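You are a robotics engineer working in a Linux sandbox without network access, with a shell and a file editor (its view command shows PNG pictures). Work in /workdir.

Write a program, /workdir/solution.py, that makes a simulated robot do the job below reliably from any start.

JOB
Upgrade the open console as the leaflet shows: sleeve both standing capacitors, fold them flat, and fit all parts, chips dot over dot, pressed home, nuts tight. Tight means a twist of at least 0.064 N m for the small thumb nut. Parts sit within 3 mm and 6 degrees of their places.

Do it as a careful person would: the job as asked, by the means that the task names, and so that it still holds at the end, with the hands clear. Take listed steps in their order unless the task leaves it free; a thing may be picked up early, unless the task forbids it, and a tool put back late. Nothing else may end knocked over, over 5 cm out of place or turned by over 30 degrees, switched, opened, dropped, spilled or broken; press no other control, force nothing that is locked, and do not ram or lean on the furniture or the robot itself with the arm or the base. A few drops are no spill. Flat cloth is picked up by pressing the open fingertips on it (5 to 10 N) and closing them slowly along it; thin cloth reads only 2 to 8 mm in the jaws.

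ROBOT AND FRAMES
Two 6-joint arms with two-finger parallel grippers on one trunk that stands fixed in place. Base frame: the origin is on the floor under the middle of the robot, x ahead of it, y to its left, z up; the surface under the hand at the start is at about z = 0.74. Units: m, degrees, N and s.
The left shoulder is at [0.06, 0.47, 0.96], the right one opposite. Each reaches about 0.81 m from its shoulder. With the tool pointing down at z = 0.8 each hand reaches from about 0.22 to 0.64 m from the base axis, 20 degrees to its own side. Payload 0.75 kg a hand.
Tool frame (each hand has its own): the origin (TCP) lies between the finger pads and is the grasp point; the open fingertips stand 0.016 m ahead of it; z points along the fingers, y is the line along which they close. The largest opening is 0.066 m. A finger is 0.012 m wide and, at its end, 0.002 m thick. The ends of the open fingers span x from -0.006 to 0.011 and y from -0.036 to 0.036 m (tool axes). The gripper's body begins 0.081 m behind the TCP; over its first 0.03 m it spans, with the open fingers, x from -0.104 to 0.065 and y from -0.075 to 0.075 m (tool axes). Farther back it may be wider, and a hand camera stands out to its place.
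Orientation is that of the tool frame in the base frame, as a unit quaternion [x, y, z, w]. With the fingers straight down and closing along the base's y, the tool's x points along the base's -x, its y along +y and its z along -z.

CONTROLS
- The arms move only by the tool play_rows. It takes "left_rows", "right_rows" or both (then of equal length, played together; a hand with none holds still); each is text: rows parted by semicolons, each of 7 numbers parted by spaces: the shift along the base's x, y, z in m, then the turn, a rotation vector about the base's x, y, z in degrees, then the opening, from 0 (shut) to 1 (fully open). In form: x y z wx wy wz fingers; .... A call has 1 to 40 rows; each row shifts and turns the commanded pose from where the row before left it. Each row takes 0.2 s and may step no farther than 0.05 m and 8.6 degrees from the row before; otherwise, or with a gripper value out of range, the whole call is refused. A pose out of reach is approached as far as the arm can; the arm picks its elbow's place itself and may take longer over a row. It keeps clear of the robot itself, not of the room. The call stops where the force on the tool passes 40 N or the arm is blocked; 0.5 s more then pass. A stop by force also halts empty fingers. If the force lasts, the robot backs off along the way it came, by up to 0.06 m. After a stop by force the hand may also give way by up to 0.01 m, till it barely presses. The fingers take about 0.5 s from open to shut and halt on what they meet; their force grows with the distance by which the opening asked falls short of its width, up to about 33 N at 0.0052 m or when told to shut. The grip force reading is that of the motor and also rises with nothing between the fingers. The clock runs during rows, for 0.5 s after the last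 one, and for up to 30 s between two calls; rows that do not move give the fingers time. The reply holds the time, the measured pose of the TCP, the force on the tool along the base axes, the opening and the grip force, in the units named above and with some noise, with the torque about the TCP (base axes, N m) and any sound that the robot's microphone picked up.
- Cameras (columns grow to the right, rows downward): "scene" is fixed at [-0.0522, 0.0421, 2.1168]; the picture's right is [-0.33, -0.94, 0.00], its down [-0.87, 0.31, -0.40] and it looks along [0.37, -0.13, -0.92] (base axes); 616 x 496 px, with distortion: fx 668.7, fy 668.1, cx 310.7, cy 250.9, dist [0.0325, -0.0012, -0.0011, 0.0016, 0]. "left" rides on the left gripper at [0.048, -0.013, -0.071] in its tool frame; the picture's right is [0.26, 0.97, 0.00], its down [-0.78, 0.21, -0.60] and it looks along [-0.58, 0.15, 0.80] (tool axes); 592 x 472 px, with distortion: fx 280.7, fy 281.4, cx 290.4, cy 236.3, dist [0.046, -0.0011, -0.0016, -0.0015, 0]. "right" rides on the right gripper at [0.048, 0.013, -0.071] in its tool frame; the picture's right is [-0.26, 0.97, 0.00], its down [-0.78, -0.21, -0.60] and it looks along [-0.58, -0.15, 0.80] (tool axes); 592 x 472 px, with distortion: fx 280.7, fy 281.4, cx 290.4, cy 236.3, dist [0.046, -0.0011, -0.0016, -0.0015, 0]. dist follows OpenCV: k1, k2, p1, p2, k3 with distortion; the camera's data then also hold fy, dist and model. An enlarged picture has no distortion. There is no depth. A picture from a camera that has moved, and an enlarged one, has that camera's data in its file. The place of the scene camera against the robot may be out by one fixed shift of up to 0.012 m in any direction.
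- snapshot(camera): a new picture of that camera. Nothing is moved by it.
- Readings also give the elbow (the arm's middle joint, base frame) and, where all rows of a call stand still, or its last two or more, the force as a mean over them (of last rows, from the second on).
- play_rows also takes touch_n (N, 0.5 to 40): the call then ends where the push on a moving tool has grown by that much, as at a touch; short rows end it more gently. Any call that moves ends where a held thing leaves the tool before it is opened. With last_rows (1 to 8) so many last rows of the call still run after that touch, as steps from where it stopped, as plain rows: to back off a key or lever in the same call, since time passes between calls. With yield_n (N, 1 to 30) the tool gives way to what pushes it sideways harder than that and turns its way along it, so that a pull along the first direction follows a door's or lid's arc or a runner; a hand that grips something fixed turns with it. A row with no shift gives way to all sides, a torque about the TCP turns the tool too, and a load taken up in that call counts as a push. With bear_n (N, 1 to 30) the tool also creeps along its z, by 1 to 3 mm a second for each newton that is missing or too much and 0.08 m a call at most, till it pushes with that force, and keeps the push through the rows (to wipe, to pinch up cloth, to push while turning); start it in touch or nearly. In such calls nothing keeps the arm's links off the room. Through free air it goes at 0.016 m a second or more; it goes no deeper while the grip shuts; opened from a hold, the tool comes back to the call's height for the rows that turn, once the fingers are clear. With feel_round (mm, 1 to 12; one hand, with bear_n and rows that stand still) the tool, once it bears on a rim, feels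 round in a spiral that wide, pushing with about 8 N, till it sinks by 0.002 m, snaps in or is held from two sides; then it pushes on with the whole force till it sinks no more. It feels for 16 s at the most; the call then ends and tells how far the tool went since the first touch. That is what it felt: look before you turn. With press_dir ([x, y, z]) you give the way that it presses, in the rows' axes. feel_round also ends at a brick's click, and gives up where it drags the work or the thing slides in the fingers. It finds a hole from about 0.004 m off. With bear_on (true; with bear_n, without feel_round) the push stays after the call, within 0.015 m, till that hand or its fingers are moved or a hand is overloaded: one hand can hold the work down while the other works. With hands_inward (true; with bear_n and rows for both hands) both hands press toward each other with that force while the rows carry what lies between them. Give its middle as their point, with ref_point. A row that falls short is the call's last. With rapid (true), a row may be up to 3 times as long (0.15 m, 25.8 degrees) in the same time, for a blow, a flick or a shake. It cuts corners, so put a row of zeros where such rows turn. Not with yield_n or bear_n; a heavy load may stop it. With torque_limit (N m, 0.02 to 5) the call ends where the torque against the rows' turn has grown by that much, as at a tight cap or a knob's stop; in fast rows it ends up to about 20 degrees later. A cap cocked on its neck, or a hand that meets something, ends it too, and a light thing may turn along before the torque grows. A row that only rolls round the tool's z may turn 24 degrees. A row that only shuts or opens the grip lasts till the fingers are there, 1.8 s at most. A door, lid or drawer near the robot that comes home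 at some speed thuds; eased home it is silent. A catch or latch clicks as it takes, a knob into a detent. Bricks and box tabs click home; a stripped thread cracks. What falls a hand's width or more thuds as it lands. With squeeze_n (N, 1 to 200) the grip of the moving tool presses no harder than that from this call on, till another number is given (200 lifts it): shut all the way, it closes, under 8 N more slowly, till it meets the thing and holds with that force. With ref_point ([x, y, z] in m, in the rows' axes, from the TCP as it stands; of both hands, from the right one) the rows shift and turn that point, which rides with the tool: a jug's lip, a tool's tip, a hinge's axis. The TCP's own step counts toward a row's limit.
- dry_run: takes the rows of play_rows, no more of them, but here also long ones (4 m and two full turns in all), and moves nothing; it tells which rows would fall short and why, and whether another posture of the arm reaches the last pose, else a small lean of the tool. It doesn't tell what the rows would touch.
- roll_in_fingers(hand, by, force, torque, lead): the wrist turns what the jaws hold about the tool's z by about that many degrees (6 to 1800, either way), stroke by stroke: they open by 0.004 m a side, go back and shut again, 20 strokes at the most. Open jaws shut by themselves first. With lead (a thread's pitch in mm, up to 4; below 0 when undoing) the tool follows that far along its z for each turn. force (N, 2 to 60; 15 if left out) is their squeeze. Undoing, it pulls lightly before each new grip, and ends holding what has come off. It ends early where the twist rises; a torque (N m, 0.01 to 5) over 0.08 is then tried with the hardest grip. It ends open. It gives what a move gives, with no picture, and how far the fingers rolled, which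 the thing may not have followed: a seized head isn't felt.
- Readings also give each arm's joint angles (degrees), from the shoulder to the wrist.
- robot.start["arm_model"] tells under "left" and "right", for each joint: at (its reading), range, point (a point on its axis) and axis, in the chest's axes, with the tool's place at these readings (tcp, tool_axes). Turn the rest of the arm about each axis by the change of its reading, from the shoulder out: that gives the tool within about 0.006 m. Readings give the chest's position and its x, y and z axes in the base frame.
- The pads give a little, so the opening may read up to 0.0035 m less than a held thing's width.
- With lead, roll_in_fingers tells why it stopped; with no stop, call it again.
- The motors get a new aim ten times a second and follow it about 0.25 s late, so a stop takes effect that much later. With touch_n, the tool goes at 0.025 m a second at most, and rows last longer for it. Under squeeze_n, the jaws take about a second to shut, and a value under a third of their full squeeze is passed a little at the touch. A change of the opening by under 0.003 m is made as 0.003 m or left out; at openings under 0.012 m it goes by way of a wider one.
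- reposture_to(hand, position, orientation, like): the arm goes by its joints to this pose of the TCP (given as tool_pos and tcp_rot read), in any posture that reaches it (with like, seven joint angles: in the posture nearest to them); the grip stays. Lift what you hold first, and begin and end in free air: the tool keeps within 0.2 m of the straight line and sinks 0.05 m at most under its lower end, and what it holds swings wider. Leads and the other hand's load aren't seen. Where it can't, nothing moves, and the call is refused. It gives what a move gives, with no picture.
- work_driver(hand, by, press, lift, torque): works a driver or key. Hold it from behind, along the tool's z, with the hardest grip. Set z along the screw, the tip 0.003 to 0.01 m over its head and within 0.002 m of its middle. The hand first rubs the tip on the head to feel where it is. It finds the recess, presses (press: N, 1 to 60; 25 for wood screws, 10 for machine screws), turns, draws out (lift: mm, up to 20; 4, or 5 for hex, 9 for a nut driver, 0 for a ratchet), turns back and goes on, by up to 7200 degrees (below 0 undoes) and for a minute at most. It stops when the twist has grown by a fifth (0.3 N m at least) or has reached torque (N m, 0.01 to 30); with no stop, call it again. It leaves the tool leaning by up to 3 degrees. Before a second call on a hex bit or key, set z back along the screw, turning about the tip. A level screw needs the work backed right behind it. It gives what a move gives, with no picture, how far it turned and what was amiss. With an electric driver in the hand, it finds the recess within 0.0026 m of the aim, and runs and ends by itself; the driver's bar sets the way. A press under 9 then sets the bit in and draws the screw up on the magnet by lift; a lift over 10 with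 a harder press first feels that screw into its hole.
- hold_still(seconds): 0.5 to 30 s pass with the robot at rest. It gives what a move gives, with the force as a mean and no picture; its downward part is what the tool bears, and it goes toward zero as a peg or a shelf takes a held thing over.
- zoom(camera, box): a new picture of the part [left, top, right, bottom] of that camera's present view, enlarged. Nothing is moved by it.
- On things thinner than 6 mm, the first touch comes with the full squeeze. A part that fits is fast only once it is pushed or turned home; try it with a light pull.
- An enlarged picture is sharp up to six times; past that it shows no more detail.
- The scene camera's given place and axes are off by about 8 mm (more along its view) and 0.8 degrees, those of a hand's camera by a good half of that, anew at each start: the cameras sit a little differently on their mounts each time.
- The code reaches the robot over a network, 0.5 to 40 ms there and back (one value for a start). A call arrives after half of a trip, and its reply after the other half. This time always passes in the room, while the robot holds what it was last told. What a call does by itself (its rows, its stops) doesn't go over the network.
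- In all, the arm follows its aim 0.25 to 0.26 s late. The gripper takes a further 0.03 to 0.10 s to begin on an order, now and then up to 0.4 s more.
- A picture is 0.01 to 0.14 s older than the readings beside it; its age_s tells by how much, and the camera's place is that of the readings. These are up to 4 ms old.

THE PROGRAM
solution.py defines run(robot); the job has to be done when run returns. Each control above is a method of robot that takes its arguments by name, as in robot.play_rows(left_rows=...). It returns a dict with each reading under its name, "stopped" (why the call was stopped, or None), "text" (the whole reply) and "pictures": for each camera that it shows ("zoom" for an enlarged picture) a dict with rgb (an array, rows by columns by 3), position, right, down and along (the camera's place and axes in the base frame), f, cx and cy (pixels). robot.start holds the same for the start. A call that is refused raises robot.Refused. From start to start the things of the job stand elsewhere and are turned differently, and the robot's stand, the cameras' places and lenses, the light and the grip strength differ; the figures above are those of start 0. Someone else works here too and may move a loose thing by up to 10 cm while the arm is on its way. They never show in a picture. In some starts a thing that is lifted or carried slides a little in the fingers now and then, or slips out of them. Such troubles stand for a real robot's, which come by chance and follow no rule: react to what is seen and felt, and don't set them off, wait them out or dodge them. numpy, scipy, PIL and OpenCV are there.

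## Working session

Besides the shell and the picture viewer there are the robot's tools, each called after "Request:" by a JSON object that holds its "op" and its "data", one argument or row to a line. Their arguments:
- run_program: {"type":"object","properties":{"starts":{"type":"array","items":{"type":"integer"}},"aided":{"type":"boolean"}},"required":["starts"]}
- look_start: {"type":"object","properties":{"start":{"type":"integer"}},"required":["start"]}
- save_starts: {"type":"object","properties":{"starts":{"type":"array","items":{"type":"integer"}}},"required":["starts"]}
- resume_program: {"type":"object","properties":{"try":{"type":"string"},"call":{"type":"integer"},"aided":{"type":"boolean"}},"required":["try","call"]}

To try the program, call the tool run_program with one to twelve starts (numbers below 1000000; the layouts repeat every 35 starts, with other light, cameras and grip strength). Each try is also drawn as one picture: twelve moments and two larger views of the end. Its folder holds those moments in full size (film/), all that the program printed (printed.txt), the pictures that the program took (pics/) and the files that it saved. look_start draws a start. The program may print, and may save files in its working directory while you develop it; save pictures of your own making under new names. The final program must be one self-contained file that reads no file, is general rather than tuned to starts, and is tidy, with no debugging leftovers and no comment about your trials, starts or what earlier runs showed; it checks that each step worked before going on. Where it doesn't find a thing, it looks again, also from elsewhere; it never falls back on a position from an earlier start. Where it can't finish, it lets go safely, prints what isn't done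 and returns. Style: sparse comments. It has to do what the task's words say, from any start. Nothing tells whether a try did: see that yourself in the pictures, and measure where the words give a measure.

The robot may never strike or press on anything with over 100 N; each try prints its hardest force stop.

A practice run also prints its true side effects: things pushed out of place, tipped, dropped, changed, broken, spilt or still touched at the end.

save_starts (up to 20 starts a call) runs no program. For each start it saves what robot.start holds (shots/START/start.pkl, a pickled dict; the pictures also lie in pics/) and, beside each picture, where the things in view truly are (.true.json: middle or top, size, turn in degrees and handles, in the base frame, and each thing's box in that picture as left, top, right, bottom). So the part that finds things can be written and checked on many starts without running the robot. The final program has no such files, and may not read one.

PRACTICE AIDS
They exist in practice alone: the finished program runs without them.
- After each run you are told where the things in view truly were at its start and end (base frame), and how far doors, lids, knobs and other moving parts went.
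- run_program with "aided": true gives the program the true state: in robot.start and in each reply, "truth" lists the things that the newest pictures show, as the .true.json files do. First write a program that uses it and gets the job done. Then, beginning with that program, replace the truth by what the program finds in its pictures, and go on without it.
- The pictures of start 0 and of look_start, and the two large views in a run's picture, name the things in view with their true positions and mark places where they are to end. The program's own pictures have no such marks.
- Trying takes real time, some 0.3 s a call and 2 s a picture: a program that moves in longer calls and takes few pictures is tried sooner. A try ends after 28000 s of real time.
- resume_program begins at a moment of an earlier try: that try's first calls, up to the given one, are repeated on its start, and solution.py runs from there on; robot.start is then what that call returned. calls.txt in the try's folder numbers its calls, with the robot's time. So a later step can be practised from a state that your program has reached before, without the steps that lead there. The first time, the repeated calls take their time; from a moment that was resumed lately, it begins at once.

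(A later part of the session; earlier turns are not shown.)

```bash
cd /workdir; wc -l src/*.py; cat src/a_base.py src/d_arm.py src/e_room.py
```

```text
    79 src/a_base.py
   364 src/b_shape.py
    39 src/c_hand.py
   224 src/c_models.py
   345 src/d_arm.py
   139 src/e_room.py
   187 src/f_bench.py
   355 src/g_paint.py
   206 src/g_sight.py
   149 src/h_plan.py
   214 src/i_hands.py
   419 src/j_job.py
  2720 total
import contextlib
import functools
import itertools
import re

import cv2
import numpy as np
from scipy.optimize import linear_sum_assignment, linprog
from scipy.spatial.transform import Rotation
import spy  #dev

cv2.setNumThreads(1)

# Lengths are in millimetres and angles in radians; only the robot's controls use metres and degrees.
DEG = np.pi / 180
EX, EY, EZ = np.eye(3)


def rot(axis, angle=1.0):
    return cv2.Rodrigues(np.asarray(axis, float) * angle)[0]


def rotvec(R):
    return Rotation.from_matrix(R).as_rotvec()


def pose(R=None, p=(0, 0, 0)):
    M = np.eye(4)
    M[:3, 3] = p
    if R is not None:
        M[:3, :3] = R
    return M


def shift(*p):
    return pose(None, np.ravel(p))


def inv(M):
    return pose(M[:3, :3].T, -M[:3, :3].T @ M[:3, 3])


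def apply(M, P):
    return np.asarray(P) @ M[:3, :3].T + M[:3, 3]


def twist(x):
    return pose(rot(x[3:]), x[:3])


def untwist(M):
    return np.r_[M[:3, 3], rotvec(M[:3, :3])]


def norm(v):
    return np.linalg.norm(v, axis=-1)


def unit(v):
    return v / (norm(v)[..., None] + 1e-12)


def angle(a, b):
    return np.arccos(np.clip(np.sum(unit(a) * unit(b), -1), -1, 1))


def swing(a, b):
    """The shortest turn that takes direction a to direction b."""
    return rot(unit(np.cross(a, b)), angle(a, b))


def apart(A, B):
    d = untwist(inv(A) @ B)
    return norm(d[:3]), norm(d[3:])


def blend(A, B, s):
    turn = rot(rotvec(B[:3, :3] @ A[:3, :3].T), s)
    return pose(turn @ A[:3, :3], A[:3, 3] + s * (B[:3, 3] - A[:3, 3]))
from c_models import *


# ---------------------------------------------------------------- kinematics
# Joint vector: heading, shoulder, elbow, forearm roll, wrist pitch, hand roll.

def spin(axis, a):
    R = np.zeros(np.shape(a) + (3, 3))
    j, k = (axis + 1) % 3, (axis + 2) % 3
    R[..., axis, axis] = 1
    R[..., j, j] = R[..., k, k] = np.cos(a)
    R[..., k, j], R[..., j, k] = np.sin(a), -np.sin(a)
    return R


class Chain:
    """The arm as its motors read it."""

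    def __init__(self, start, side):
        model = start['arm_model'][side]
        at = np.array(model['point']) * 1000
        self.shoulder = at[1] + np.array(start['chest position']) * 1000
        self.upper, self.fore = norm(at[3] - at[1]), norm(at[5] - at[3])
        self.hand = norm(np.array(model['tcp']) * 1000 - at[5])
        self.sign = np.sign(model['axis'][0][2])
        outward = rot(EZ, self.sign * model['at'][0] * DEG) @ EX
        self.lean = np.arctan2((at[3] - at[1]) @ outward, (at[3] - at[1])[2]) - model['at'][1] * DEG

    def frames(self, q):
        """Tool pose, and each joint's axis and a point on it."""
        heading = spin(2, q[0])
        elbow = self.shoulder + heading @ spin(1, q[1] + self.lean)[:, 2] * self.upper
        fore = heading @ spin(1, q[1] + q[2])
        wrist = elbow + fore[:, 2] * self.fore
        rolled = fore @ spin(2, q[3])
        R = rolled @ spin(1, q[4]) @ spin(2, q[5])
        axes = np.array([EZ, heading[:, 1], heading[:, 1], fore[:, 2], rolled[:, 1], R[:, 2]])
        points = np.array([self.shoulder, self.shoulder, elbow, wrist, wrist, wrist])
        return pose(R, wrist + R[:, 2] * self.hand), axes, points

    def tool(self, q):
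        return self.frames(q)[0]

    def jacobian(self, q):
        M, axes, points = self.frames(q)
        return np.r_[np.cross(axes, M[:3, 3] - points).T, axes.T]

    def joints(self, M):
        """Joint angles for one tool pose or many; NaN where it is too far."""
        w = M[..., :3, 3] - self.hand * M[..., :3, 2] - self.shoulder
        r, d = norm(w[..., :2]), norm(w)
        c = (self.upper ** 2 + d * d - self.fore ** 2) / (2 * self.upper * d)
        a = np.arctan2(r, w[..., 2]) - np.arccos(np.where(np.abs(c) < 1, c, np.nan))
        b = np.arctan2(r - self.upper * np.sin(a), w[..., 2] - self.upper * np.cos(a))
        heading = np.arctan2(w[..., 1], w[..., 0])
        W = np.swapaxes(spin(2, heading) @ spin(1, b), -1, -2) @ M[..., :3, :3]
        return np.stack([heading, a - self.lean, b - a + self.lean, np.arctan2(W[..., 1, 2], W[..., 0, 2]),
                         np.arccos(np.clip(W[..., 2, 2], -1, 1)), np.arctan2(W[..., 2, 1], -W[..., 2, 0])], -1)

    def lead(self, q, slack):
        """The command that holds the joints at q, each at a share (-1 to 1) of its friction."""
        M, axes, points = self.frames(q)
        upper, fore, hand = np.diff([*points[1:4], M[:3, 3]], axis=0) @ [np.cos(q[0]), np.sin(q[0]), 0] / 300
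        wrist = 0.28 * axes[3:5] @ np.cross(EZ, M[:3, 2])
        sag = np.array([0, -upper - 0.68 * fore - 0.36 * hand, -0.4 * fore - 0.1 * hand, *wrist, 0]) * DEG
        return q + sag + slack * (FRICTION + np.abs(sag) * [0, 0.46, 0.1, 0, 0, 0])

    def read(self, reply, side):
        """Joint angles that agree best with all the readings of a reply."""
        angles = np.array(reply[side + '_joint angles'])[[0, 1, 3, 4, 5, 6]] * DEG
        q = angles * [self.sign, 1, 1, self.sign, 1, self.sign]
        M, axes, points = self.frames(q)
        R = Rotation.from_quat(reply[side + '_tcp_rot']).as_matrix()
        elbow = np.cross(axes, points[2] - points).T * (np.arange(6) < 2)
        J = np.r_[self.jacobian(q), elbow, np.eye(6)]
        miss = np.r_[np.array(reply[side + '_tool_pos']) * 1000 - M[:3, 3], rotvec(R @ M[:3, :3].T),
                     np.array(reply[side + '_elbow']) * 1000 - points[2], np.zeros(6)]
        w = 1 / np.repeat([0.08, 0.06 * DEG, 0.1, 0.05 * DEG], [3, 3, 3, 6])
        return q + np.linalg.lstsq(J * w[:, None], miss * w, rcond=None)[0]


LOWEST = np.array([-100, -60, 34, -115, 14, -165]) * DEG
HIGHEST = np.array([100, 66, 150, 115, 118, 165]) * DEG
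FRICTION = np.array([0.1, 0.47, 0.27, 0.06, 0.1, 0.09]) * DEG
GIVE = np.array([0.4, 0.21, 0.18, 0.9, 0.9, 2.0]) * DEG / 1000
JAWS = 66.0


class Trouble(Exception):
    """A step that did not go as planned."""


class Hopeless(Trouble):
    """A step that is not worth another try."""


class Arm:
    """One arm: moves it in spite of friction, and learns from pictures where it truly is."""

    def __init__(self, robot, side):
        self.robot, self.side = robot, side
        self.chain = Chain(robot.start, side)
        self.offsets, self.base, self.sightings, self.heard = np.zeros(6), np.eye(4), [], []
        self.note(robot.start)
        self.mount = inv(self.chain.tool(self.q)) @ camera_pose(robot.start['pictures'][side])
        self.opening, self.load, self.slipped = JAWS, None, False
        self.lose_aim()

    def note(self, reply):
        self.reply, self.q = reply, self.chain.read(reply, self.side)
        self.gap = reply[self.side + '_finger_gap'] * 1000
        self.force, self.torque = np.array(reply[self.side + '_force']), np.array(reply[self.side + '_ft_torque'])
        self.heard += sounds(reply)

    def lose_aim(self):
        self.goal, self.trim, self.slack = self.q.copy(), np.zeros(6), np.zeros(6)
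        self.aim, self.adrift = self.command(), True

    def tool_at(self, q):
        return self.base @ self.chain.tool(q + self.offsets)

    @property
    def tool(self):
        return self.tool_at(self.q)

    @property
    def tips(self):
        return apply(self.tool, TIP_MIDDLE)

    @property
    def lost_load(self):
        return self.load is not None and (self.slipped or self.gap < 2.5)

    def solve(self, M):
        return self.chain.joints(inv(self.base) @ M) - self.offsets

    def reaches(self, q, spare=0.0):
        return np.all((q > LOWEST + spare) & (q < HIGHEST - spare), -1)

    def repose(self, q):
        """Goes to a pose in free air in a way that makes the commanded pose known."""
        M = self.chain.tool(self.chain.lead(q, 0))
        like = np.insert(q * [self.chain.sign, 1, 1, self.chain.sign, 1, self.chain.sign], 2, 0) / DEG
        try:
            self.note(self.robot.reposture_to(hand=self.side, position=list(M[:3, 3] / 1000), like=list(like),
                                              orientation=list(Rotation.from_matrix(M[:3, :3]).as_quat())))
        except self.robot.Refused:
            return
        self.lose_aim()
        if not self.reply['stopped']:
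            self.aim, self.adrift = M, False

    def send(self, aims, pace=1.0, rest=0, **options):
        """Plays rows through the commanded poses; pace is the share of the longest allowed row."""
        rows = []
        for M in aims:
            move, turn = M[:3, 3] - self.aim[:3, 3], rotvec(M[:3, :3] @ self.aim[:3, :3].T) / DEG
            n = int(max(norm(move) / 49, norm(turn) / 8.5) / pace) + 1
            rows += [np.r_[move / 1000, turn] / n] * n
            self.aim = M
        rows += [np.zeros(6)] * rest
        for first in range(0, len(rows), 40):
            text = ';'.join(' '.join(f'{v:.6f}' for v in (*row, np.clip(self.opening / JAWS, 0, 1))) for row in rows[first:first + 40])
            self.note(self.robot.play_rows(**{self.side + '_rows': text}, **options))
            if self.reply['stopped'] or 'out of reach' in self.reply['text']:
                self.lose_aim()
                self.slipped |= 'left the tool' in self.reply['text']
                raise Trouble(self.reply['stopped'] or 'out of reach')

    def through(self, qs, pace=1.0, rest=1, learn=1.0):
        """Moves through joint poses, leading each joint by its friction; learn is the weight on a miss in height."""
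        aims, far = [], np.max(np.abs(qs[-1] - self.goal)) > 6 * DEG
        self.trim *= np.clip(1.2 - np.max(np.abs(qs[-1] - self.goal)) / (20 * DEG), 0, 1)
        for q in qs:
            way = np.clip((q - self.goal) / (0.12 * DEG), -1, 1)
            self.slack = self.slack + np.abs(way) * (np.sign(way) - self.slack)
            self.goal = q
            aims.append(self.command())
        self.send(aims, pace, rest)
        if learn is not None:
            self.correct(0.8 if far else 0.55, learn)

    def tip_jacobian(self):
        J = self.chain.jacobian(self.q)
        J[:3] += np.cross(J[3:].T, TIP * self.chain.tool(self.q)[:3, 2]).T
        return J

    def correct(self, gain, height=1.0, rest=1.0):
        """Trims the command against what the fingertips miss of their goal, mostly with the wrist."""
        J = self.tip_jacobian()
        miss = np.clip(J @ (self.goal - self.q), -5, 5) * [rest, rest, height, rest, rest, rest]
        ready = (np.array([0.12, 0.3, 0.1, 0.5, 0.5, 0.5]) * DEG) ** 2
        tolerance = np.diag(np.array([0.25, 0.25, 1.2, 0.4 * DEG, 0.4 * DEG, 0.3 * DEG]) ** 2)
        self.trim = np.clip(self.trim + gain * ready * (J.T @ np.linalg.solve(J * ready @ J.T + tolerance, miss)),
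                            -2 * DEG, 2 * DEG)

    def command(self, extra=0.0):
        return self.chain.tool(self.chain.lead(self.goal, self.slack) + self.trim + extra)

    def sway(self, radius):
        """Circles the fingertips twice, by the joints that have little friction."""
        turns = np.linspace(0, 4 * np.pi, 21)[1:]
        offsets = np.array([np.cos(turns), np.sin(turns)]) * radius * np.sin(turns / 4)
        J, ready = self.tip_jacobian()[:2], np.array([0.15, 0, 0, 1, 1, 0])
        self.send([self.command(step) for step in ready * (np.linalg.solve(J * ready @ J.T, offsets).T @ J)], rest=1)

    def relax(self):
        """Takes off any push without moving."""
        self.goal, self.slack = self.q.copy(), np.zeros(6)
        self.send([self.command()], rest=1)

    def line(self, M, step=12.0, **how):
        """Moves the tool along a straight line."""
        here = self.tool_at(self.goal)
        far, turn = apart(here, M)
        n = int(max(far / step, turn / (6 * DEG))) + 1
        qs = self.solve(np.array([blend(here, M, (k + 1) / n) for k in range(n)]))
        if not np.all(self.reaches(qs, -3.5 * DEG)):
            raise Trouble('out of reach')
        self.through(qs, **how)

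    def rise(self, height):
        goal = shift(0, 0, height) @ self.tool
        if self.reaches(self.solve(goal), -3 * DEG):
            self.line(goal, learn=None)
        else:
            self.through([self.q + np.array([0, -1, 0, 0, 1, 0]) * height / 480], learn=None)

    def roll(self, q, to, pace=2.7, rest=1, **options):
        """Holds the arm at q and rolls the hand, which shakes the friction off the other joints."""
        turn = to - self.goal[5]
        n = int(abs(turn) / (8.5 * pace * DEG)) + 1
        self.goal, self.slack = np.r_[q[:5], self.goal[5]], np.zeros(6)
        aims = [self.command() @ pose(rot(EZ, turn * k / n)) for k in range(n + 1)]
        self.goal[5] = to
        self.send(aims, pace + 0.01, rest, **options)

    def twist(self, anew=False):
        """The torque with which the hand turns clockwise about the fingers."""
        if anew:
            self.send([], rest=4)
        spy.log('twist', self.q[5] / DEG, -self.torque @ self.chain.tool(self.q)[:3, 2], (self.goal - self.q)[5] / DEG, self.gap)  #dev
        return -self.torque @ self.chain.tool(self.q)[:3, 2]

    def grip(self, opening, squeeze=None, rest=2):
        self.opening = float(np.clip(opening, 0, JAWS))
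        self.send([], rest=rest, **({'squeeze_n': squeeze} if squeeze else {}))

    def push(self, force, **options):
        """Pushes down with the fingertips at their goal."""
        M, axes, points = self.chain.frames(self.goal)
        levers = np.cross(axes, apply(M, TIP_MIDDLE) - points) @ self.base[:3, :3].T
        torques = -force * levers[:, 2]
        self.slack = np.where(np.abs(torques) > 300, np.sign(torques), self.slack)
        self.send([self.command(GIVE * torques)], 0.25, 3, **options)

    def look(self, box=(0, 0, 592, 472), settle=True):
        if settle:
            self.note(self.robot.hold_still(seconds=0.5))
        reply = self.robot.zoom(camera=self.side, box=[int(round(v)) for v in box])
        self.heard += sounds(reply)
        view = View(reply['pictures']['zoom'], self.tool @ self.mount)
        block_fingers(view, self.mount, self.gap)
        spy.keep(view, self)  #dev
        return view

    def look_at(self, point, size, settle=True):
        """An enlarged picture that is about size wide at the point."""
        lens = self.robot.start['pictures'][self.side]
        height, width = lens['rgb'].shape[:2]
        c = apply(inv(self.tool @ self.mount), point)
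        u = c[:2] / max(c[2], 1) * lens['f'] + [lens['cx'], lens['cy']]
        share = np.clip(size * lens['f'] / max(c[2], 1) / height, 1 / 6, 1)
        extent = share * np.array([width, height])
        corner = np.clip(u - extent / 2, 0, [width, height] - extent)
        return self.look(np.r_[corner, corner + extent], settle)

    def find_mount(self):
        """Measures where the camera sits on the hand from the outline of the fingers."""
        shots = []
        for opening in (22, JAWS):
            self.grip(opening)
            view = self.look(settle=False)
            view.blocked[:] = 0
            view.camera = self.mount
            shots.append((FingerOutline(self.gap), view))
        steps = np.stack(np.meshgrid(*[np.arange(-24, 24.1, 1.5)] * 3), -1).reshape(-1, 3)
        score = -0.001 * norm(steps)
        for outline, view in shots:
            matcher = Matcher(view, 5)
            P, along, out, tone = (v[::3] for v in outline.edges(None)[:4])
            n = project_edges(view, inv(self.mount), P, along, out)[2]
            for point, way in zip(P, n):
                score += matcher.support(view.project(point + steps), way, -1) / len(P)
        best = None
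        for k in np.argsort(-score)[[0, 5, 20]]:
            M = shift(steps[k])
            for reach in (12, 6):
                prior, scores = stiffness(6, 0.5), []
                for outline, view in shots:
                    fit = fit_edges(outline, view, M, reach, prior, M if scores else shift(steps[k]))
                    M, prior = fit.pose, prior + fit.info
                    scores.append(fit.score)
            if best is None or sum(scores) > best[0]:
                best = sum(scores), M
        spy.log('mount', best[0], (inv(best[1]) @ self.mount)[:3, 3])  #dev
        if best[0] > 1.2:
            self.mount = inv(best[1]) @ self.mount
        return best[0] > 1.2

    def learn(self, tool, info):
        """Takes in a true tool pose, with its information in the tool's axes, for the present readings."""
        self.sightings.append((self.q, tool, info))
        prior = np.r_[np.array([1.2, 0.7, 0.9, 3, 2, 3]) * DEG, 60, 60, 1.5, np.array([0.15, 0.15, 10]) * DEG] ** -2
        about = shift(450, 0, 750)
        x = np.r_[self.offsets, untwist(inv(about) @ self.base @ about)]
        for _ in range(4):
            A, b = np.diag(prior), -prior * x
            for q, true, weight in self.sightings:
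                M = self.tool_at(q)
                back = np.kron(np.eye(2), M[:3, :3].T)
                moved = np.eye(6)
                moved[:3, 3:] = np.cross(np.eye(3), M[:3, 3] - about[:3, 3]).T
                turned = np.kron(np.eye(2), self.base[:3, :3]) @ self.chain.jacobian(q + self.offsets)
                J, miss = back @ np.c_[turned, moved], untwist(inv(M) @ true)
                weight = weight / (1 + (miss @ weight @ miss / 40 if len(self.sightings) > 3 else 0))
                A, b = A + J.T @ weight @ J, b + J.T @ weight @ miss
            x = x + np.linalg.solve(A, b)
            self.offsets, self.base = x[:6], about @ twist(x[6:]) @ inv(about)


def sounds(reply):
    return re.findall(r'\w+', ' '.join(re.findall(r'^heard: (.*)', reply['text'], re.M)))


def camera_pose(picture):
    u, _, v = np.linalg.svd(np.array([picture['right'], picture['down'], picture['along']]).T)
    return pose(u @ v, np.array(picture['position']) * 1000)


def carried(info, X):
    """The information on a pose M, restated for the pose M X."""
    A = np.kron(np.eye(2), X[:3, :3])
    A[:3, 3:] = np.cross(X[:3, 3], X[:3, :3].T).T
    return A.T @ info @ A
from d_arm import *


# ---------------------------------------------------------------- room for the hand

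def finger_points(levels, step):
    rings = []
    for z in levels:
        d = TIP - z
        lo, hi = (-2 - 0.364 * d, 0.09 * d, z), (8.8 + 0.2 * d + 0.5 * max(d - 50, 0), min(2 + 0.44 * d, 32), z)
        P = lattice(lo, hi, step)
        rings.append(P[np.any((P <= lo)[:, :2] | (P >= hi)[:, :2], 1)])
    return np.concatenate(rings)


FINGER_END = finger_points((16, 13, 9, 5, 0, -5, -10, -16), 3.2)
FINGER_ROOT = finger_points((-24, -34, -44, -56, -70), 11)
HAND_BODY = np.concatenate([lattice((-38, -75, -111), (38, 75, -79), 16), lattice((-106, -24, -140), (-45, 24, -93), 16),
                            lattice((38, -28, -95), (62, 28, -66), 16), lattice((-42, -42, -240), (42, 42, -130), 45)])


class Terrain:
    """Heights over the table, on a grid of one millimetre."""

    ORIGIN, SIZE = np.array([100, -760]), (850, 1460)

    def __init__(self, level):
        self.fine = np.full(self.SIZE, level, np.float32) if np.isscalar(level) else level.copy()
        self._wide = None

    def raise_to(self, points, height):
        hull = cv2.convexHull(np.round((points[:, :2] - self.ORIGIN)[:, ::-1]).astype(np.int32))
        (x0, y0), (x1, y1) = np.maximum(hull.min((0, 1)), 0), np.maximum(hull.max((0, 1)) + 1, 0)
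        patch = self.fine[y0:y1, x0:x1]
        if patch.size:
            np.maximum(patch, cv2.fillConvexPoly(np.zeros_like(patch), hull - [x0, y0], float(height)), out=patch)
        self._wide = None

    def add(self, pieces, M):
        for p in pieces:
            if not p.flat:
                P = apply(M, p.points)
                self.raise_to(P, P[:, 2].max())

    def height(self, P, wide=False):
        if wide and self._wide is None:
            self._wide = cv2.dilate(self.fine, np.ones((17, 17), np.uint8))
        i = np.clip((P[..., 0] - self.ORIGIN[0] + 0.5).astype(int), 0, self.SIZE[0] - 1)
        j = np.clip((P[..., 1] - self.ORIGIN[1] + 0.5).astype(int), 0, self.SIZE[1] - 1)
        return (self._wide if wide else self.fine)[i, j]

    def over(self, tools, points, wide):
        """How high above the terrain the lowest of the points stands, for each tool pose."""
        lowest, points = np.zeros(len(tools)), np.c_[points, np.ones(len(points))].astype(np.float32)
        for k in range(0, len(tools), 200):
            P = points @ np.swapaxes(tools[k:k + 200, :3], 1, 2).astype(np.float32)
            lowest[k:k + 200] = np.min(P[..., 2] - self.height(P, wide), 1)
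        return lowest

    def body_room(self, tools, gap):
        return self.over(tools, np.concatenate([HAND_BODY] + both_fingers(FINGER_ROOT, gap)), True)

    def tip_room(self, tools, gap, wide=False):
        return self.over(tools, np.concatenate(both_fingers(FINGER_END[::3 if wide else 1], gap)), wide)

    def room(self, tools, gap, load=None):
        room = np.minimum(self.body_room(tools, gap), self.tip_room(tools, gap, True))
        return room if load is None else np.minimum(room, self.over(tools, load, True))


def poses(R, p):
    M = np.zeros((len(R), 4, 4))
    M[:, :3, :3], M[:, :3, 3], M[:, 3, 3] = R, p, 1
    return M


def hand_turns(leans, headings=12, rolls=18):
    """Orientations of a hand that points down, or leans by one of the given angles."""
    out = [rot([np.cos(a), np.sin(a), 0], lean * DEG) @ spin(2, np.arange(rolls) * 2 * np.pi / rolls) @ rot(EY, np.pi)
           for lean in leans for a in np.arange(headings if lean else 1) * 2 * np.pi / headings]
    return np.concatenate(out)


def effort(q, since):
    return np.max(np.abs(q - since) * [1.5, 1.5, 1, 1, 1, 1], -1)


def travel(arm, q, terrain, load=None):
    """Moves by the joints to q, over everything in between."""
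    up, home = np.array([0, -1, 0, 0, 1, 0]), np.array([0, -8, 100, 0, 85, 0]) * DEG

    def leg(a, b, step):
        return np.linspace(a, b, int(np.max(np.abs(b - a)) / (step * DEG)) + 2)[1:]

    def room(qs, land=terrain):
        return land.room(np.array([arm.tool_at(x) for x in qs]), max(arm.gap, arm.opening), load)

    def rows(a, b):
        tools = [arm.chain.tool(x) for x in [a, *leg(a, b, 3)]]
        steps = np.array([apart(A, B) for A, B in zip(tools, tools[1:])]) / [46, 8 * DEG]
        return np.linspace(a, b, int(steps.max() * len(steps)) + 2)[1:]

    if not arm.reaches(q, -3.5 * DEG):
        raise Trouble('out of reach')
    if arm.adrift and -10 < room([arm.q])[0] <= 22:
        arm.rise(34)
    if arm.adrift and room([arm.q])[0] > 22:
        arm.repose(arm.q)
    ends = room([arm.goal, q])
    short = effort(q, arm.goal) < 12 * DEG
    needs = min(ends[0] - 2, 10), min(ends.min() - 2, 12) if short else 24, min(ends[1] - 2, 10)
    lands = terrain, terrain if short else Terrain(np.maximum(terrain.fine, FLOOR + 16)), terrain
    best = np.inf, None
    for draw_in, lift in itertools.product((0, 0.3, 0.7), np.array([0, 2.5, 5, 8, 12, 17, 24]) * DEG):
        a, b = (np.clip(x + lift * up, np.minimum(LOWEST, x), np.maximum(HIGHEST, x)) for x in (arm.goal, q))
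        c, d = (x + draw_in * (home - x) * [0, 1, 1, 0, 1, 0] for x in (a, b))
        stops = arm.goal, a, c, d, b, q
        legs = [(x, y, k) for x, y, k in zip(stops, stops[1:], (0, 1, 1, 1, 2)) if np.any(x != y)]
        lack = sum(np.clip(needs[k] - room(leg(x, y, 2), lands[k]), 0, 40).sum() for x, y, k in legs)
        if lack < best[0]:
            best = lack, legs
        if lack == 0:
            break
    spy.log('tight travel', best[0], ends) if best[0] else None  #dev
    if best[0] > 400:
        raise Trouble('no free way for the arm')
    ways = [rows(x, y) for x, y, _ in best[1]]
    arm.through([x for way in ways for x in (*way, way[-1])] or [q])


def viewpoints(arm, point, distance, terrain, load=None, pixel=(0.0, -0.42)):
    """Joint poses that show the point clear of the fingers, and how far from straight down each looks."""
    R = hand_turns((0, 10, 20, 30, 42))
    ray = arm.mount[:3, :3] @ unit(np.r_[pixel, 1])
    tools = poses(R, point - R @ (arm.mount[:3, 3] + distance * ray))
    q = arm.solve(tools)
    good = np.flatnonzero(arm.reaches(q, 2 * DEG) & (np.abs(q[:, 3]) < 70 * DEG))
    good = good[terrain.room(tools[good], JAWS, load) > 14] if len(good) else good
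    return q[good], R[good] @ ray
```

```bash
cd /workdir; cat src/f_bench.py src/g_sight.py
```

```text
from e_room import *


# ---------------------------------------------------------------- the bench

CONSOLE, TRAY = Shape(console_pieces(), 2.0), Shape(tray_pieces(), 4.0)
MAT_EDGE = Shape([MAT, *MAT_LINES, box(300, 720, (-5, 5), weight=0), box((150, 400), 600, (-5, 5), weight=0)], 3.0, 150)
PARKED = {'left': (270, 375, 1010), 'right': (280, -450, 1010)}


def level(M, z):
    """The same place and heading, level and at the given height."""
    return pose(rot(EZ, np.arctan2(M[1, 0], M[0, 0])), (M[0, 3], M[1, 3], z))


def green_outline(view):
    """The middle and heading of the largest green patch, and whether it has the board's size."""
    rgb = view.soft(1.5)
    green = (rgb[..., 1] > 1.12 * rgb[..., 0] + 6) & (rgb[..., 1] > 1.08 * rgb[..., 2] + 3) & (view.blocked == 0)
    green = cv2.morphologyEx(green.astype(np.uint8), cv2.MORPH_CLOSE, np.ones((7, 7), np.uint8))
    patches = cv2.findContours(cv2.morphologyEx(green, cv2.MORPH_OPEN, np.ones((5, 5), np.uint8)),
                               cv2.RETR_EXTERNAL, cv2.CHAIN_APPROX_NONE)[0]
    grounds = [view.on_level(c[:, 0], FLOOR + PCB)[:, :2].astype(np.float32) for c in patches]
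    grounds = [g for g in grounds if norm(g.mean(0) - [470, -50]) < 300]
    if not grounds:
        return None
    middle, size, heading = cv2.minAreaRect(max(grounds, key=cv2.contourArea))
    return pose(rot(EZ, (heading + 90 * (size[0] < size[1])) * DEG), (*middle, FLOOR))


class Part:
    """A part and where it lies; once it is fitted, seat is its pose on the console."""

    def __init__(self, kind, M, worth=0.0, area=1.0):
        self.kind, self.pose, self.worth, self.area = kind, M, worth, area
        self.seat, self.dotted, self.fast, self.studied, self.presses, self.turned = None, False, False, 0, 0, 0.0

    @property
    def likeness(self):
        return self.worth / self.area

    @property
    def middle(self):
        return apply(self.pose, self.kind.middle)

    @property
    def top(self):
        return apply(self.pose, self.kind.outer)[:, 2].max()


class Bench:
    """What is known of the bench, and how the arms are measured against it."""

    def __init__(self, robot):
        self.robot = robot
        self.arms = [Arm(robot, side) for side in ('right', 'left')]
        self.console = self.tray = self.mat = None
        self.fitted, self.loose, self.clutter, self.folded, self.surveyed = [], [], [], [False, False], False
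        self.random = np.random.default_rng(0)
        self._board = None, None

    def set_console(self, M, near=None):
        """Takes the console as level; a point on it that is given stays where M has it."""
        self.console = level(M, FLOOR)
        if near is not None:
            self.console = shift(apply(M, near) - apply(self.console, near)) @ self.console
        for part in self.fitted:
            part.pose = self.console @ part.seat

    def capacitor(self, k):
        """The pose on the console of a capacitor's pivot, with z along the capacitor."""
        return pose(rot(EX, np.pi / 2 * self.folded[k]), (*CAPACITORS[k], CAP_PIVOT))

    def board(self):
        """The console with all that is fitted, as one shape."""
        state = [p.seat.tobytes() for p in self.fitted] + self.folded
        if state != self._board[0]:
            pieces = CONSOLE.pieces + [CAPACITOR.placed(self.capacitor(k), 0.3) for k in (0, 1)]
            for part in self.fitted:
                pieces += [p.placed(part.seat, 0.3) for p in part.kind.shape.pieces if p.weight >= 0.5]
            self._board = state, Shape(pieces, 2.0)
        return self._board[1]

    def terrain(self, without=(), bare=False):
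        land = Terrain(TABLE)
        x, y = (455, -50) if self.mat is None else self.mat[:2, 3]
        unsure = 50 * (self.mat is None)
        for lo, hi in (((0, -190), (175, 190)), ((0, -800), (950, y - 535)), ((x - 75 - unsure, y + 555 - unsure), (950, 800))):
            land.raise_to(corners((*lo, 0), (*hi, 0)), 2000)
        for rise in range(0, 330, 10):
            land.raise_to(corners((x + 162 - unsure + 0.25 * rise, y - 350, 0), (950, y + 240, 0)), TABLE + rise + 10)
        land.raise_to(corners((x + 175, y + 370, 0), (950, 800, 0)), TABLE + 50)
        if not self.surveyed:
            land.raise_to(corners((190, -800, 0), (950, 800, 0)), FLOOR + 35)
            land.raise_to(corners((x - 150, y - 210, 0), (950, y + 190, 0)), FLOOR + 62)
            return land
        land.add([box(300, 720, (-5, 0))] + TRAY.pieces, self.tray)
        land.add([box(262, 172, (0, PCB + (0 if bare else 2.6)))] + CONSOLE.pieces, self.console)
        for k in (0, 1):
            land.add([CAPACITOR, LEAD], self.console @ self.capacitor(k))
        for part in self.fitted + ([] if bare else self.loose + self.clutter):
            if part not in without:
                land.add(part.kind.hull, part.pose)
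        return land

    def parking(self, arm):
        return arm.solve(pose(rot(EY, np.pi), PARKED[arm.side]))

    def park(self, arm):
        travel(arm, self.parking(arm), self.terrain())

    def find_console(self, arm):
        """Finds the console with no knowledge of where it stands."""
        aim = np.array([470, -50, FLOOR + PCB])
        for attempt in range(6):
            q, rays = viewpoints(arm, aim, 380, self.terrain())
            cost = angle(rays, -EZ) + 0.3 * np.abs(q[:, 5] - q[:, 0]) + self.random.uniform(0, 0.2 * attempt, len(q))
            travel(arm, q[np.argmin(cost)], self.terrain())
            view = arm.look()
            M = green_outline(view)
            if M is not None:
                fits = [fit_edges(CONSOLE, view, M @ pose(rot(EZ, turn)), reach, stiffness(30, 8))
                        for turn in (0, np.pi) for reach in (12, 24)]
                fit = max(fits, key=lambda f: f.score)
                spy.log('find', [f.score for f in fits], fit.seen); spy.show(view, 'find', (CONSOLE, fit.pose))  #dev
                if fit.score > 0.45:
                    return view, fit
                aim = apply(M, [0, 0, PCB])
        raise Trouble('the console was not found')

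    def take_sighting(self, arm, view, fit):
        tool = inv(fit.pose) @ view.camera @ inv(arm.mount)
        doubt = 0.3 * np.linalg.inv(carried(fit.info, tool)) + np.linalg.inv(stiffness(0.35, 0.12))
        arm.learn(self.console @ tool, np.linalg.inv(doubt))

    def calibrate(self, arm):
        """Learns the arm's errors from pictures of the console, taken in unlike postures."""
        view, fit = self.find_console(arm)
        first = self.console is None
        if first:
            self.console = level(fit.pose, FLOOR)
        self.take_sighting(arm, view, fit)
        for attempt in range(14):
            misses = attempt + 1 - len(arm.sightings)
            point = self.console[:3, 3] + [-20, 50 if arm.side == 'left' else -50, PCB]
            q, rays = viewpoints(arm, point, (230, 190, 160)[min(attempt, 2)], self.terrain())
            seen = np.array([s[0] for s in arm.sightings])
            novelty = np.min(norm((q[:, None] - seen) * [3, 1.5, 1, 1, 2, 0.5]), 1)
            cost = 0.25 * effort(q, arm.goal) - novelty + 3 * np.maximum(angle(rays, -EZ) - 40 * DEG, 0)
            travel(arm, q[np.argmin(cost + self.random.uniform(0, 0.2 + 0.3 * misses, len(q)))], self.terrain())
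            view = arm.look((60, 0, 532, 376))
            wide = len(arm.sightings) < 4
            fit = track(CONSOLE, view, self.console, 45 if wide else 15, stiffness(20, 6), (-4, 0, 4) if wide else (0,))
            fit = fit_edges(CONSOLE, view, fit.pose, 8, stiffness(20, 6))
            spy.log('cal', fit.score, fit.seen, untwist(inv(self.console) @ fit.pose) / [1, 1, 1, DEG, DEG, DEG])  #dev
            if fit.score > 0.47 and fit.seen > 300:
                self.take_sighting(arm, view, fit)
            if len(arm.sightings) >= 7:
                break
        if len(arm.sightings) < 4:
            raise Trouble('the console could not be measured')
        spy.log('calibrated', arm.side, arm.offsets / DEG, untwist(arm.base), untwist(self.console))  #dev

    def square_up(self):
        """Shifts and turns all that is known so that the measured shoulders lie where the robot has them."""
        true = np.array([arm.chain.shoulder for arm in self.arms])
        seen = np.array([apply(arm.base, arm.chain.shoulder) for arm in self.arms])
        back = shift(true.mean(0) * [1, 1, 0]) @ pose(swing((seen[1] - seen[0]) * [1, 1, 0], true[1] - true[0]))
        back = back @ shift(-seen.mean(0) * [1, 1, 0])
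        self.console = back @ self.console
        for arm in self.arms:
            arm.base, arm.sightings = back @ arm.base, [(q, back @ tool, info) for q, tool, info in arm.sightings]
        spy.log('square', norm(seen[1] - seen[0]), untwist(self.console))  #dev

    def prepare(self):
        for arm in self.arms:
            arm.repose(self.parking(arm))
        for arm in self.arms:
            for turn in (0, 25, -25, 50):
                if turn:
                    travel(arm, self.parking(arm) + [0, 0, 0, 0, 0, turn * DEG], self.terrain())
                if arm.find_mount():
                    break
        for arm in self.arms:
            self.calibrate(arm)
            self.park(arm)
        self.square_up()
from g_paint import *


# ---------------------------------------------------------------- looking for parts

class Eyes(Bench):
    """Keeps clues to where parts lie, and shares the missing kinds out among them."""

    def __init__(self, robot):
        super().__init__(robot)
        self.clues, self.phantoms = [], []

    def free_arms(self):
        return [arm for arm in self.arms if not arm.load]

    def clear_for(self, arm):
        for other in self.arms:
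            if other is not arm and effort(other.q, self.parking(other)) > 12 * DEG:
                self.park(other)

    def look_down(self, point, distance, size, arms=None, whim=0.0):
        """A picture of a point from as nearly overhead as can be; whim is how far off that it may be by chance."""
        land, best = self.terrain(), (np.inf, None, None)
        wish = unit(np.r_[np.tan(whim) * unit(self.random.normal(size=2)), -1])
        for farther in (0, 40, 90):
            for arm in arms or self.free_arms():
                q, rays = viewpoints(arm, point, distance + farther, land)
                cost = angle(rays, wish) + 0.1 * effort(q, arm.goal) + 0.1 * (effort(arm.q, self.parking(arm)) < 12 * DEG)
                if len(q) and cost.min() < best[0]:
                    best = cost.min(), arm, q[np.argmin(cost)]
            if best[0] < 50 * DEG:
                break
        _, arm, q = best
        if arm is None:
            return None
        self.clear_for(arm)
        arm.opening = JAWS
        travel(arm, q, land)
        return arm.look_at(point, size)

    def find_tray(self):
        """Finds the tray from a picture of each end."""
        guess, views = shift(*(self.console[:2, 3] - [20, 0]), FLOOR), []
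        for attempt in range(3):
            for arm, side in zip(self.arms, (-1, 1)):
                view = self.look_down(apply(guess, [0, 220 * side, 0]), 380, 480, [arm], 0.2 * attempt)
                views += [view] * (view is not None)
            starts = [shift(x, y, 0) @ guess for x in (-40, 0, 40) for y in (-40, 0, 40)]
            score, self.tray = best_in_views(TRAY, views[-2:], starts)
            if score > 0.4:
                self.mat = self.tray
                return
        raise Trouble('the tray was not found')

    def wanted(self):
        kinds = [kind for kind, _ in STEPS]
        for part in {*self.fitted, *[arm.load for arm in self.arms if arm.load]}:
            kinds.remove(part.kind)
        return kinds

    def kinds(self):
        return [kind for kind in KINDS if kind in self.wanted()]

    def on_console(self, point):
        return bool(np.all(np.abs(apply(inv(self.console), point)[:2]) < [131, 86]))

    def ground(self, point):
        return np.r_[point[:2], FLOOR + PCB * self.on_console(point)]

    def sort_clues(self):
        self.loose = share_out(self.clues, self.wanted())
        self.clutter = [c for c in self.clues if c.likeness > 0.5 and all(overlap(c, p) < 0.2 for p in self.loose)]

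    def forget(self, part):
        self.clues = [c for c in self.clues if overlap(c, part) < 0.2]
        self.sort_clues()

    def take_in(self, view, point, radius, expected=None, thorough=True):
        found = Sight(self, view, point, thorough).parts(self.kinds(), point, radius, self.terrain(bare=True), expected)
        for clue in found:
            clue.studied = expected.studied + 1 if expected else 0
            bars = [0.7 if p.kind is clue.kind else 0.4 for p in self.phantoms if overlap(clue, p) > 0.5]
            if self.on_console(clue.middle):
                bars += [0.4, 110 / clue.area * (clue.kind in CHIPS)]
            if clue.likeness > max([0.2 * min(clue.studied, 1), *bars]):
                self.clues.append(clue)
        self.sort_clues()
        spy.show(view, 'look', *[(p.kind.sketch, p.pose) for p in self.loose if p in found]); spy.state('look', point=point, radius=radius, tray=self.tray, mat=self.mat, console=self.console, seen=view.n)  #dev

    def scan(self, points, distance, radius, whim=0.0, until=None):
        """Looks round each point in turn, till there is a fair clue to the given kind."""
        for point in points:
            point = self.ground(point)
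            view = self.look_down(point, distance, 2 * radius + 80, whim=whim)
            if view is not None:
                before = list(self.loose)
                self.take_in(view, point, radius)
                if any(p.kind is until and p.likeness > 0.35 and p not in before for p in self.loose):
                    return True
        return False

    def grid(self, xs, ys):
        return [apply(self.mat, [x, y, 0]) for row, y in enumerate(ys) for x in xs[::1 - 2 * (row % 2)]]

    def survey(self):
        self.find_tray()
        views = [(point, self.look_down(point, 300, 245, [self.arms[int(point[1] > -10)]]))
                 for point in self.grid((-130, 0, 130), (375, 250, 125, 0, -125, -250, -375))]
        views = [(point, view) for point, view in views if view is not None]
        ends = [min(views, key=lambda v: norm(v[0] - apply(self.tray, [-150, y, 0])))[1] for y in (-220, 220)]
        self.mat, self.surveyed = mat_under(self.tray, ends), True
        spy.log('tray', untwist(self.tray), untwist(inv(self.tray) @ self.mat))  #dev
        while views:
            point, view = views.pop()
            self.take_in(view, point, 80, thorough=False)
        spy.log('survey', *[f'\n    {p.kind.name} {p.middle} up {p.pose[2, 2]:.2f} worth {p.worth:.0f} like {p.likeness:.2f} {p.dotted}' for p in self.loose + self.clutter])  #dev

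    def study(self, part):
        """Replaces the clues at a part's place by what a close picture shows."""
        point, radius = self.ground(part.middle), 24
        view = self.look_down(point, 170, 120, whim=0.25 * min(part.studied, 1))
        if view is None:
            part.studied += 1
            return
        self.clues = [c for c in self.clues if c is not part and (norm((c.middle - point)[:2]) > radius - 4 or in_view(view, c) < 0.8)]
        self.take_in(view, point, radius, part)
        spy.log('study', part.kind.name, point, *[f'{p.kind.name} {p.middle} up {p.pose[2, 2]:.2f} worth {p.worth:.0f} like {p.likeness:.2f} {p.dotted};' for p in self.loose if norm(p.middle - point) < 40])  #dev

    def look_round(self, kind, point):
        """Looks for a part that has been moved or dropped near a point."""
        spy.log('look round', kind.name, point)  #dev
        if not self.scan([point], 330, 110, until=kind):
            self.scan([point + [x, y, 0] for x, y in ((-60, -60), (60, -60), (60, 60), (-60, 60))], 260, 70, 0.15, kind)

    def recheck(self, part):
        self.study(part)
        if not any(p.kind is part.kind and p.likeness > 0.2 and norm((p.middle - part.middle)[:2]) < 30 for p in self.loose):
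            self.look_round(part.kind, part.middle)

    def search(self, kind, attempt):
        """Looks over the whole bench again, in another way at each attempt."""
        spy.log('search', kind.name, attempt)  #dev
        strips = self.grid((-168,), np.arange(-210, 211, 70)) + self.grid((168,), np.arange(210, -211, -70))
        board = [apply(self.console, [x, y, 0]) for x, y in ((-85, -42), (0, -42), (85, -42), (85, 42), (0, 42), (-85, 42))]
        ways = [(self.grid((-150, -30, 90, 170), np.arange(-420, 421, 120)), 250, 70), (strips, 180, 42), (board, 200, 52),
                (self.grid((-140, 0, 140), np.arange(520, -521, -130)), 300, 80)]
        if kind in (SLEEVE, MEMORY, GRAPHICS, SINK):
            ways[:2] = ways[1::-1]
        self.scan(*ways[attempt % len(ways)], 0.1 + 0.05 * attempt, kind)

    def see_console(self, view, screens=(), near=None):
        """Measures the console in a picture; tells whether that went well."""
        board = self.board()
        fit = track(board, view, self.console, 5, stiffness(4, 1), screens=screens, grain=0.5)
        if fit.score < 0.58:
            wide = track(board, view, self.console, 22, stiffness(10, 2), (-4, -2, 0, 2, 4), screens)
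            fit = wide if wide.score > fit.score + 0.05 else fit
        spy.log('console', fit.score, fit.seen, untwist(inv(self.console) @ fit.pose) / [1, 1, 1, DEG, DEG, DEG])  #dev
        if fit.score > 0.48:
            self.set_console(fit.pose, near)
        return fit if fit.score > 0.48 else None

    def aim_at(self, arm, spot, size, settle=True):
        """Measures the console round a spot on it, past what the arm holds."""
        screens = [(arm.load.kind.shape, arm.tool @ arm.held)] if arm.load else []
        view = arm.look_at(apply(self.console, spot), size, settle)
        board = self.see_console(view, screens, spot)
        spy.show(view, 'both', (self.board(), self.console), *screens)  #dev
        if board is None:
            arm.adrift = True
            raise Trouble('the console is not where it was')

    def check_console(self):
        """Finds the console again after it may have been moved."""
        for attempt in range(4):
            view = self.look_down(apply(self.console, [0, 0, PCB]), 260, 260, whim=0.2 * attempt)
            if view is not None:
                rough = track(self.board(), view, self.console, 45, stiffness(20, 3), range(-12, 13, 3))
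                if rough.score > 0.45:
                    self.set_console(rough.pose)
                    return self.see_console(view)
            if attempt == 1:
                arm = self.free_arms()[0]
                self.clear_for(arm)
                self.set_console(self.find_console(arm)[1].pose)


def best_in_views(shape, views, starts):
    """The level pose of a large shape that suits all the views best, and its score."""
    prior, best = stiffness((20, 20, 1), (0.3, 0.3, 1)), (0.0, starts[0])
    for view in views:
        M = max((track(shape, view, M, 25, prior, grain=1.6) for M in starts), key=lambda f: f.score).pose
        fits = [fit_edges(shape, other, M, 10, prior) for other in views]
        best = max(best, (np.mean([f.score for f in fits]), blend(fits[0].pose, fits[-1].pose, 0.5)), key=lambda b: b[0])
    return best[0], level(best[1], FLOOR)


def mat_under(tray, views):
    """The mat's pose: the shift from the tray's at which its edge stands out most."""
    steps, score = np.array([[x, y, 0] for x in range(-25, 26) for y in range(-25, 26)]), 0
    for view in views:
        P, _, out, tone, *_ = MAT_EDGE.edges(apply(inv(tray), view.camera[:3, 3]))
        u = [view.project(apply(tray, (P + side * out)[(tone < 0) & (P[:, 0] < -150)] + steps[:, None])) for side in (-1.2, 1.2)]
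        inside, outside = (sample(view.soft(1.5), v).sum(2) + 30 for v in u)
        score += np.sum(np.clip(np.log(outside / inside), 0, 0.5) * view.free(u[0]) * view.free(u[1]), 1)
    return tray @ shift(steps[np.argmax(score)])
```

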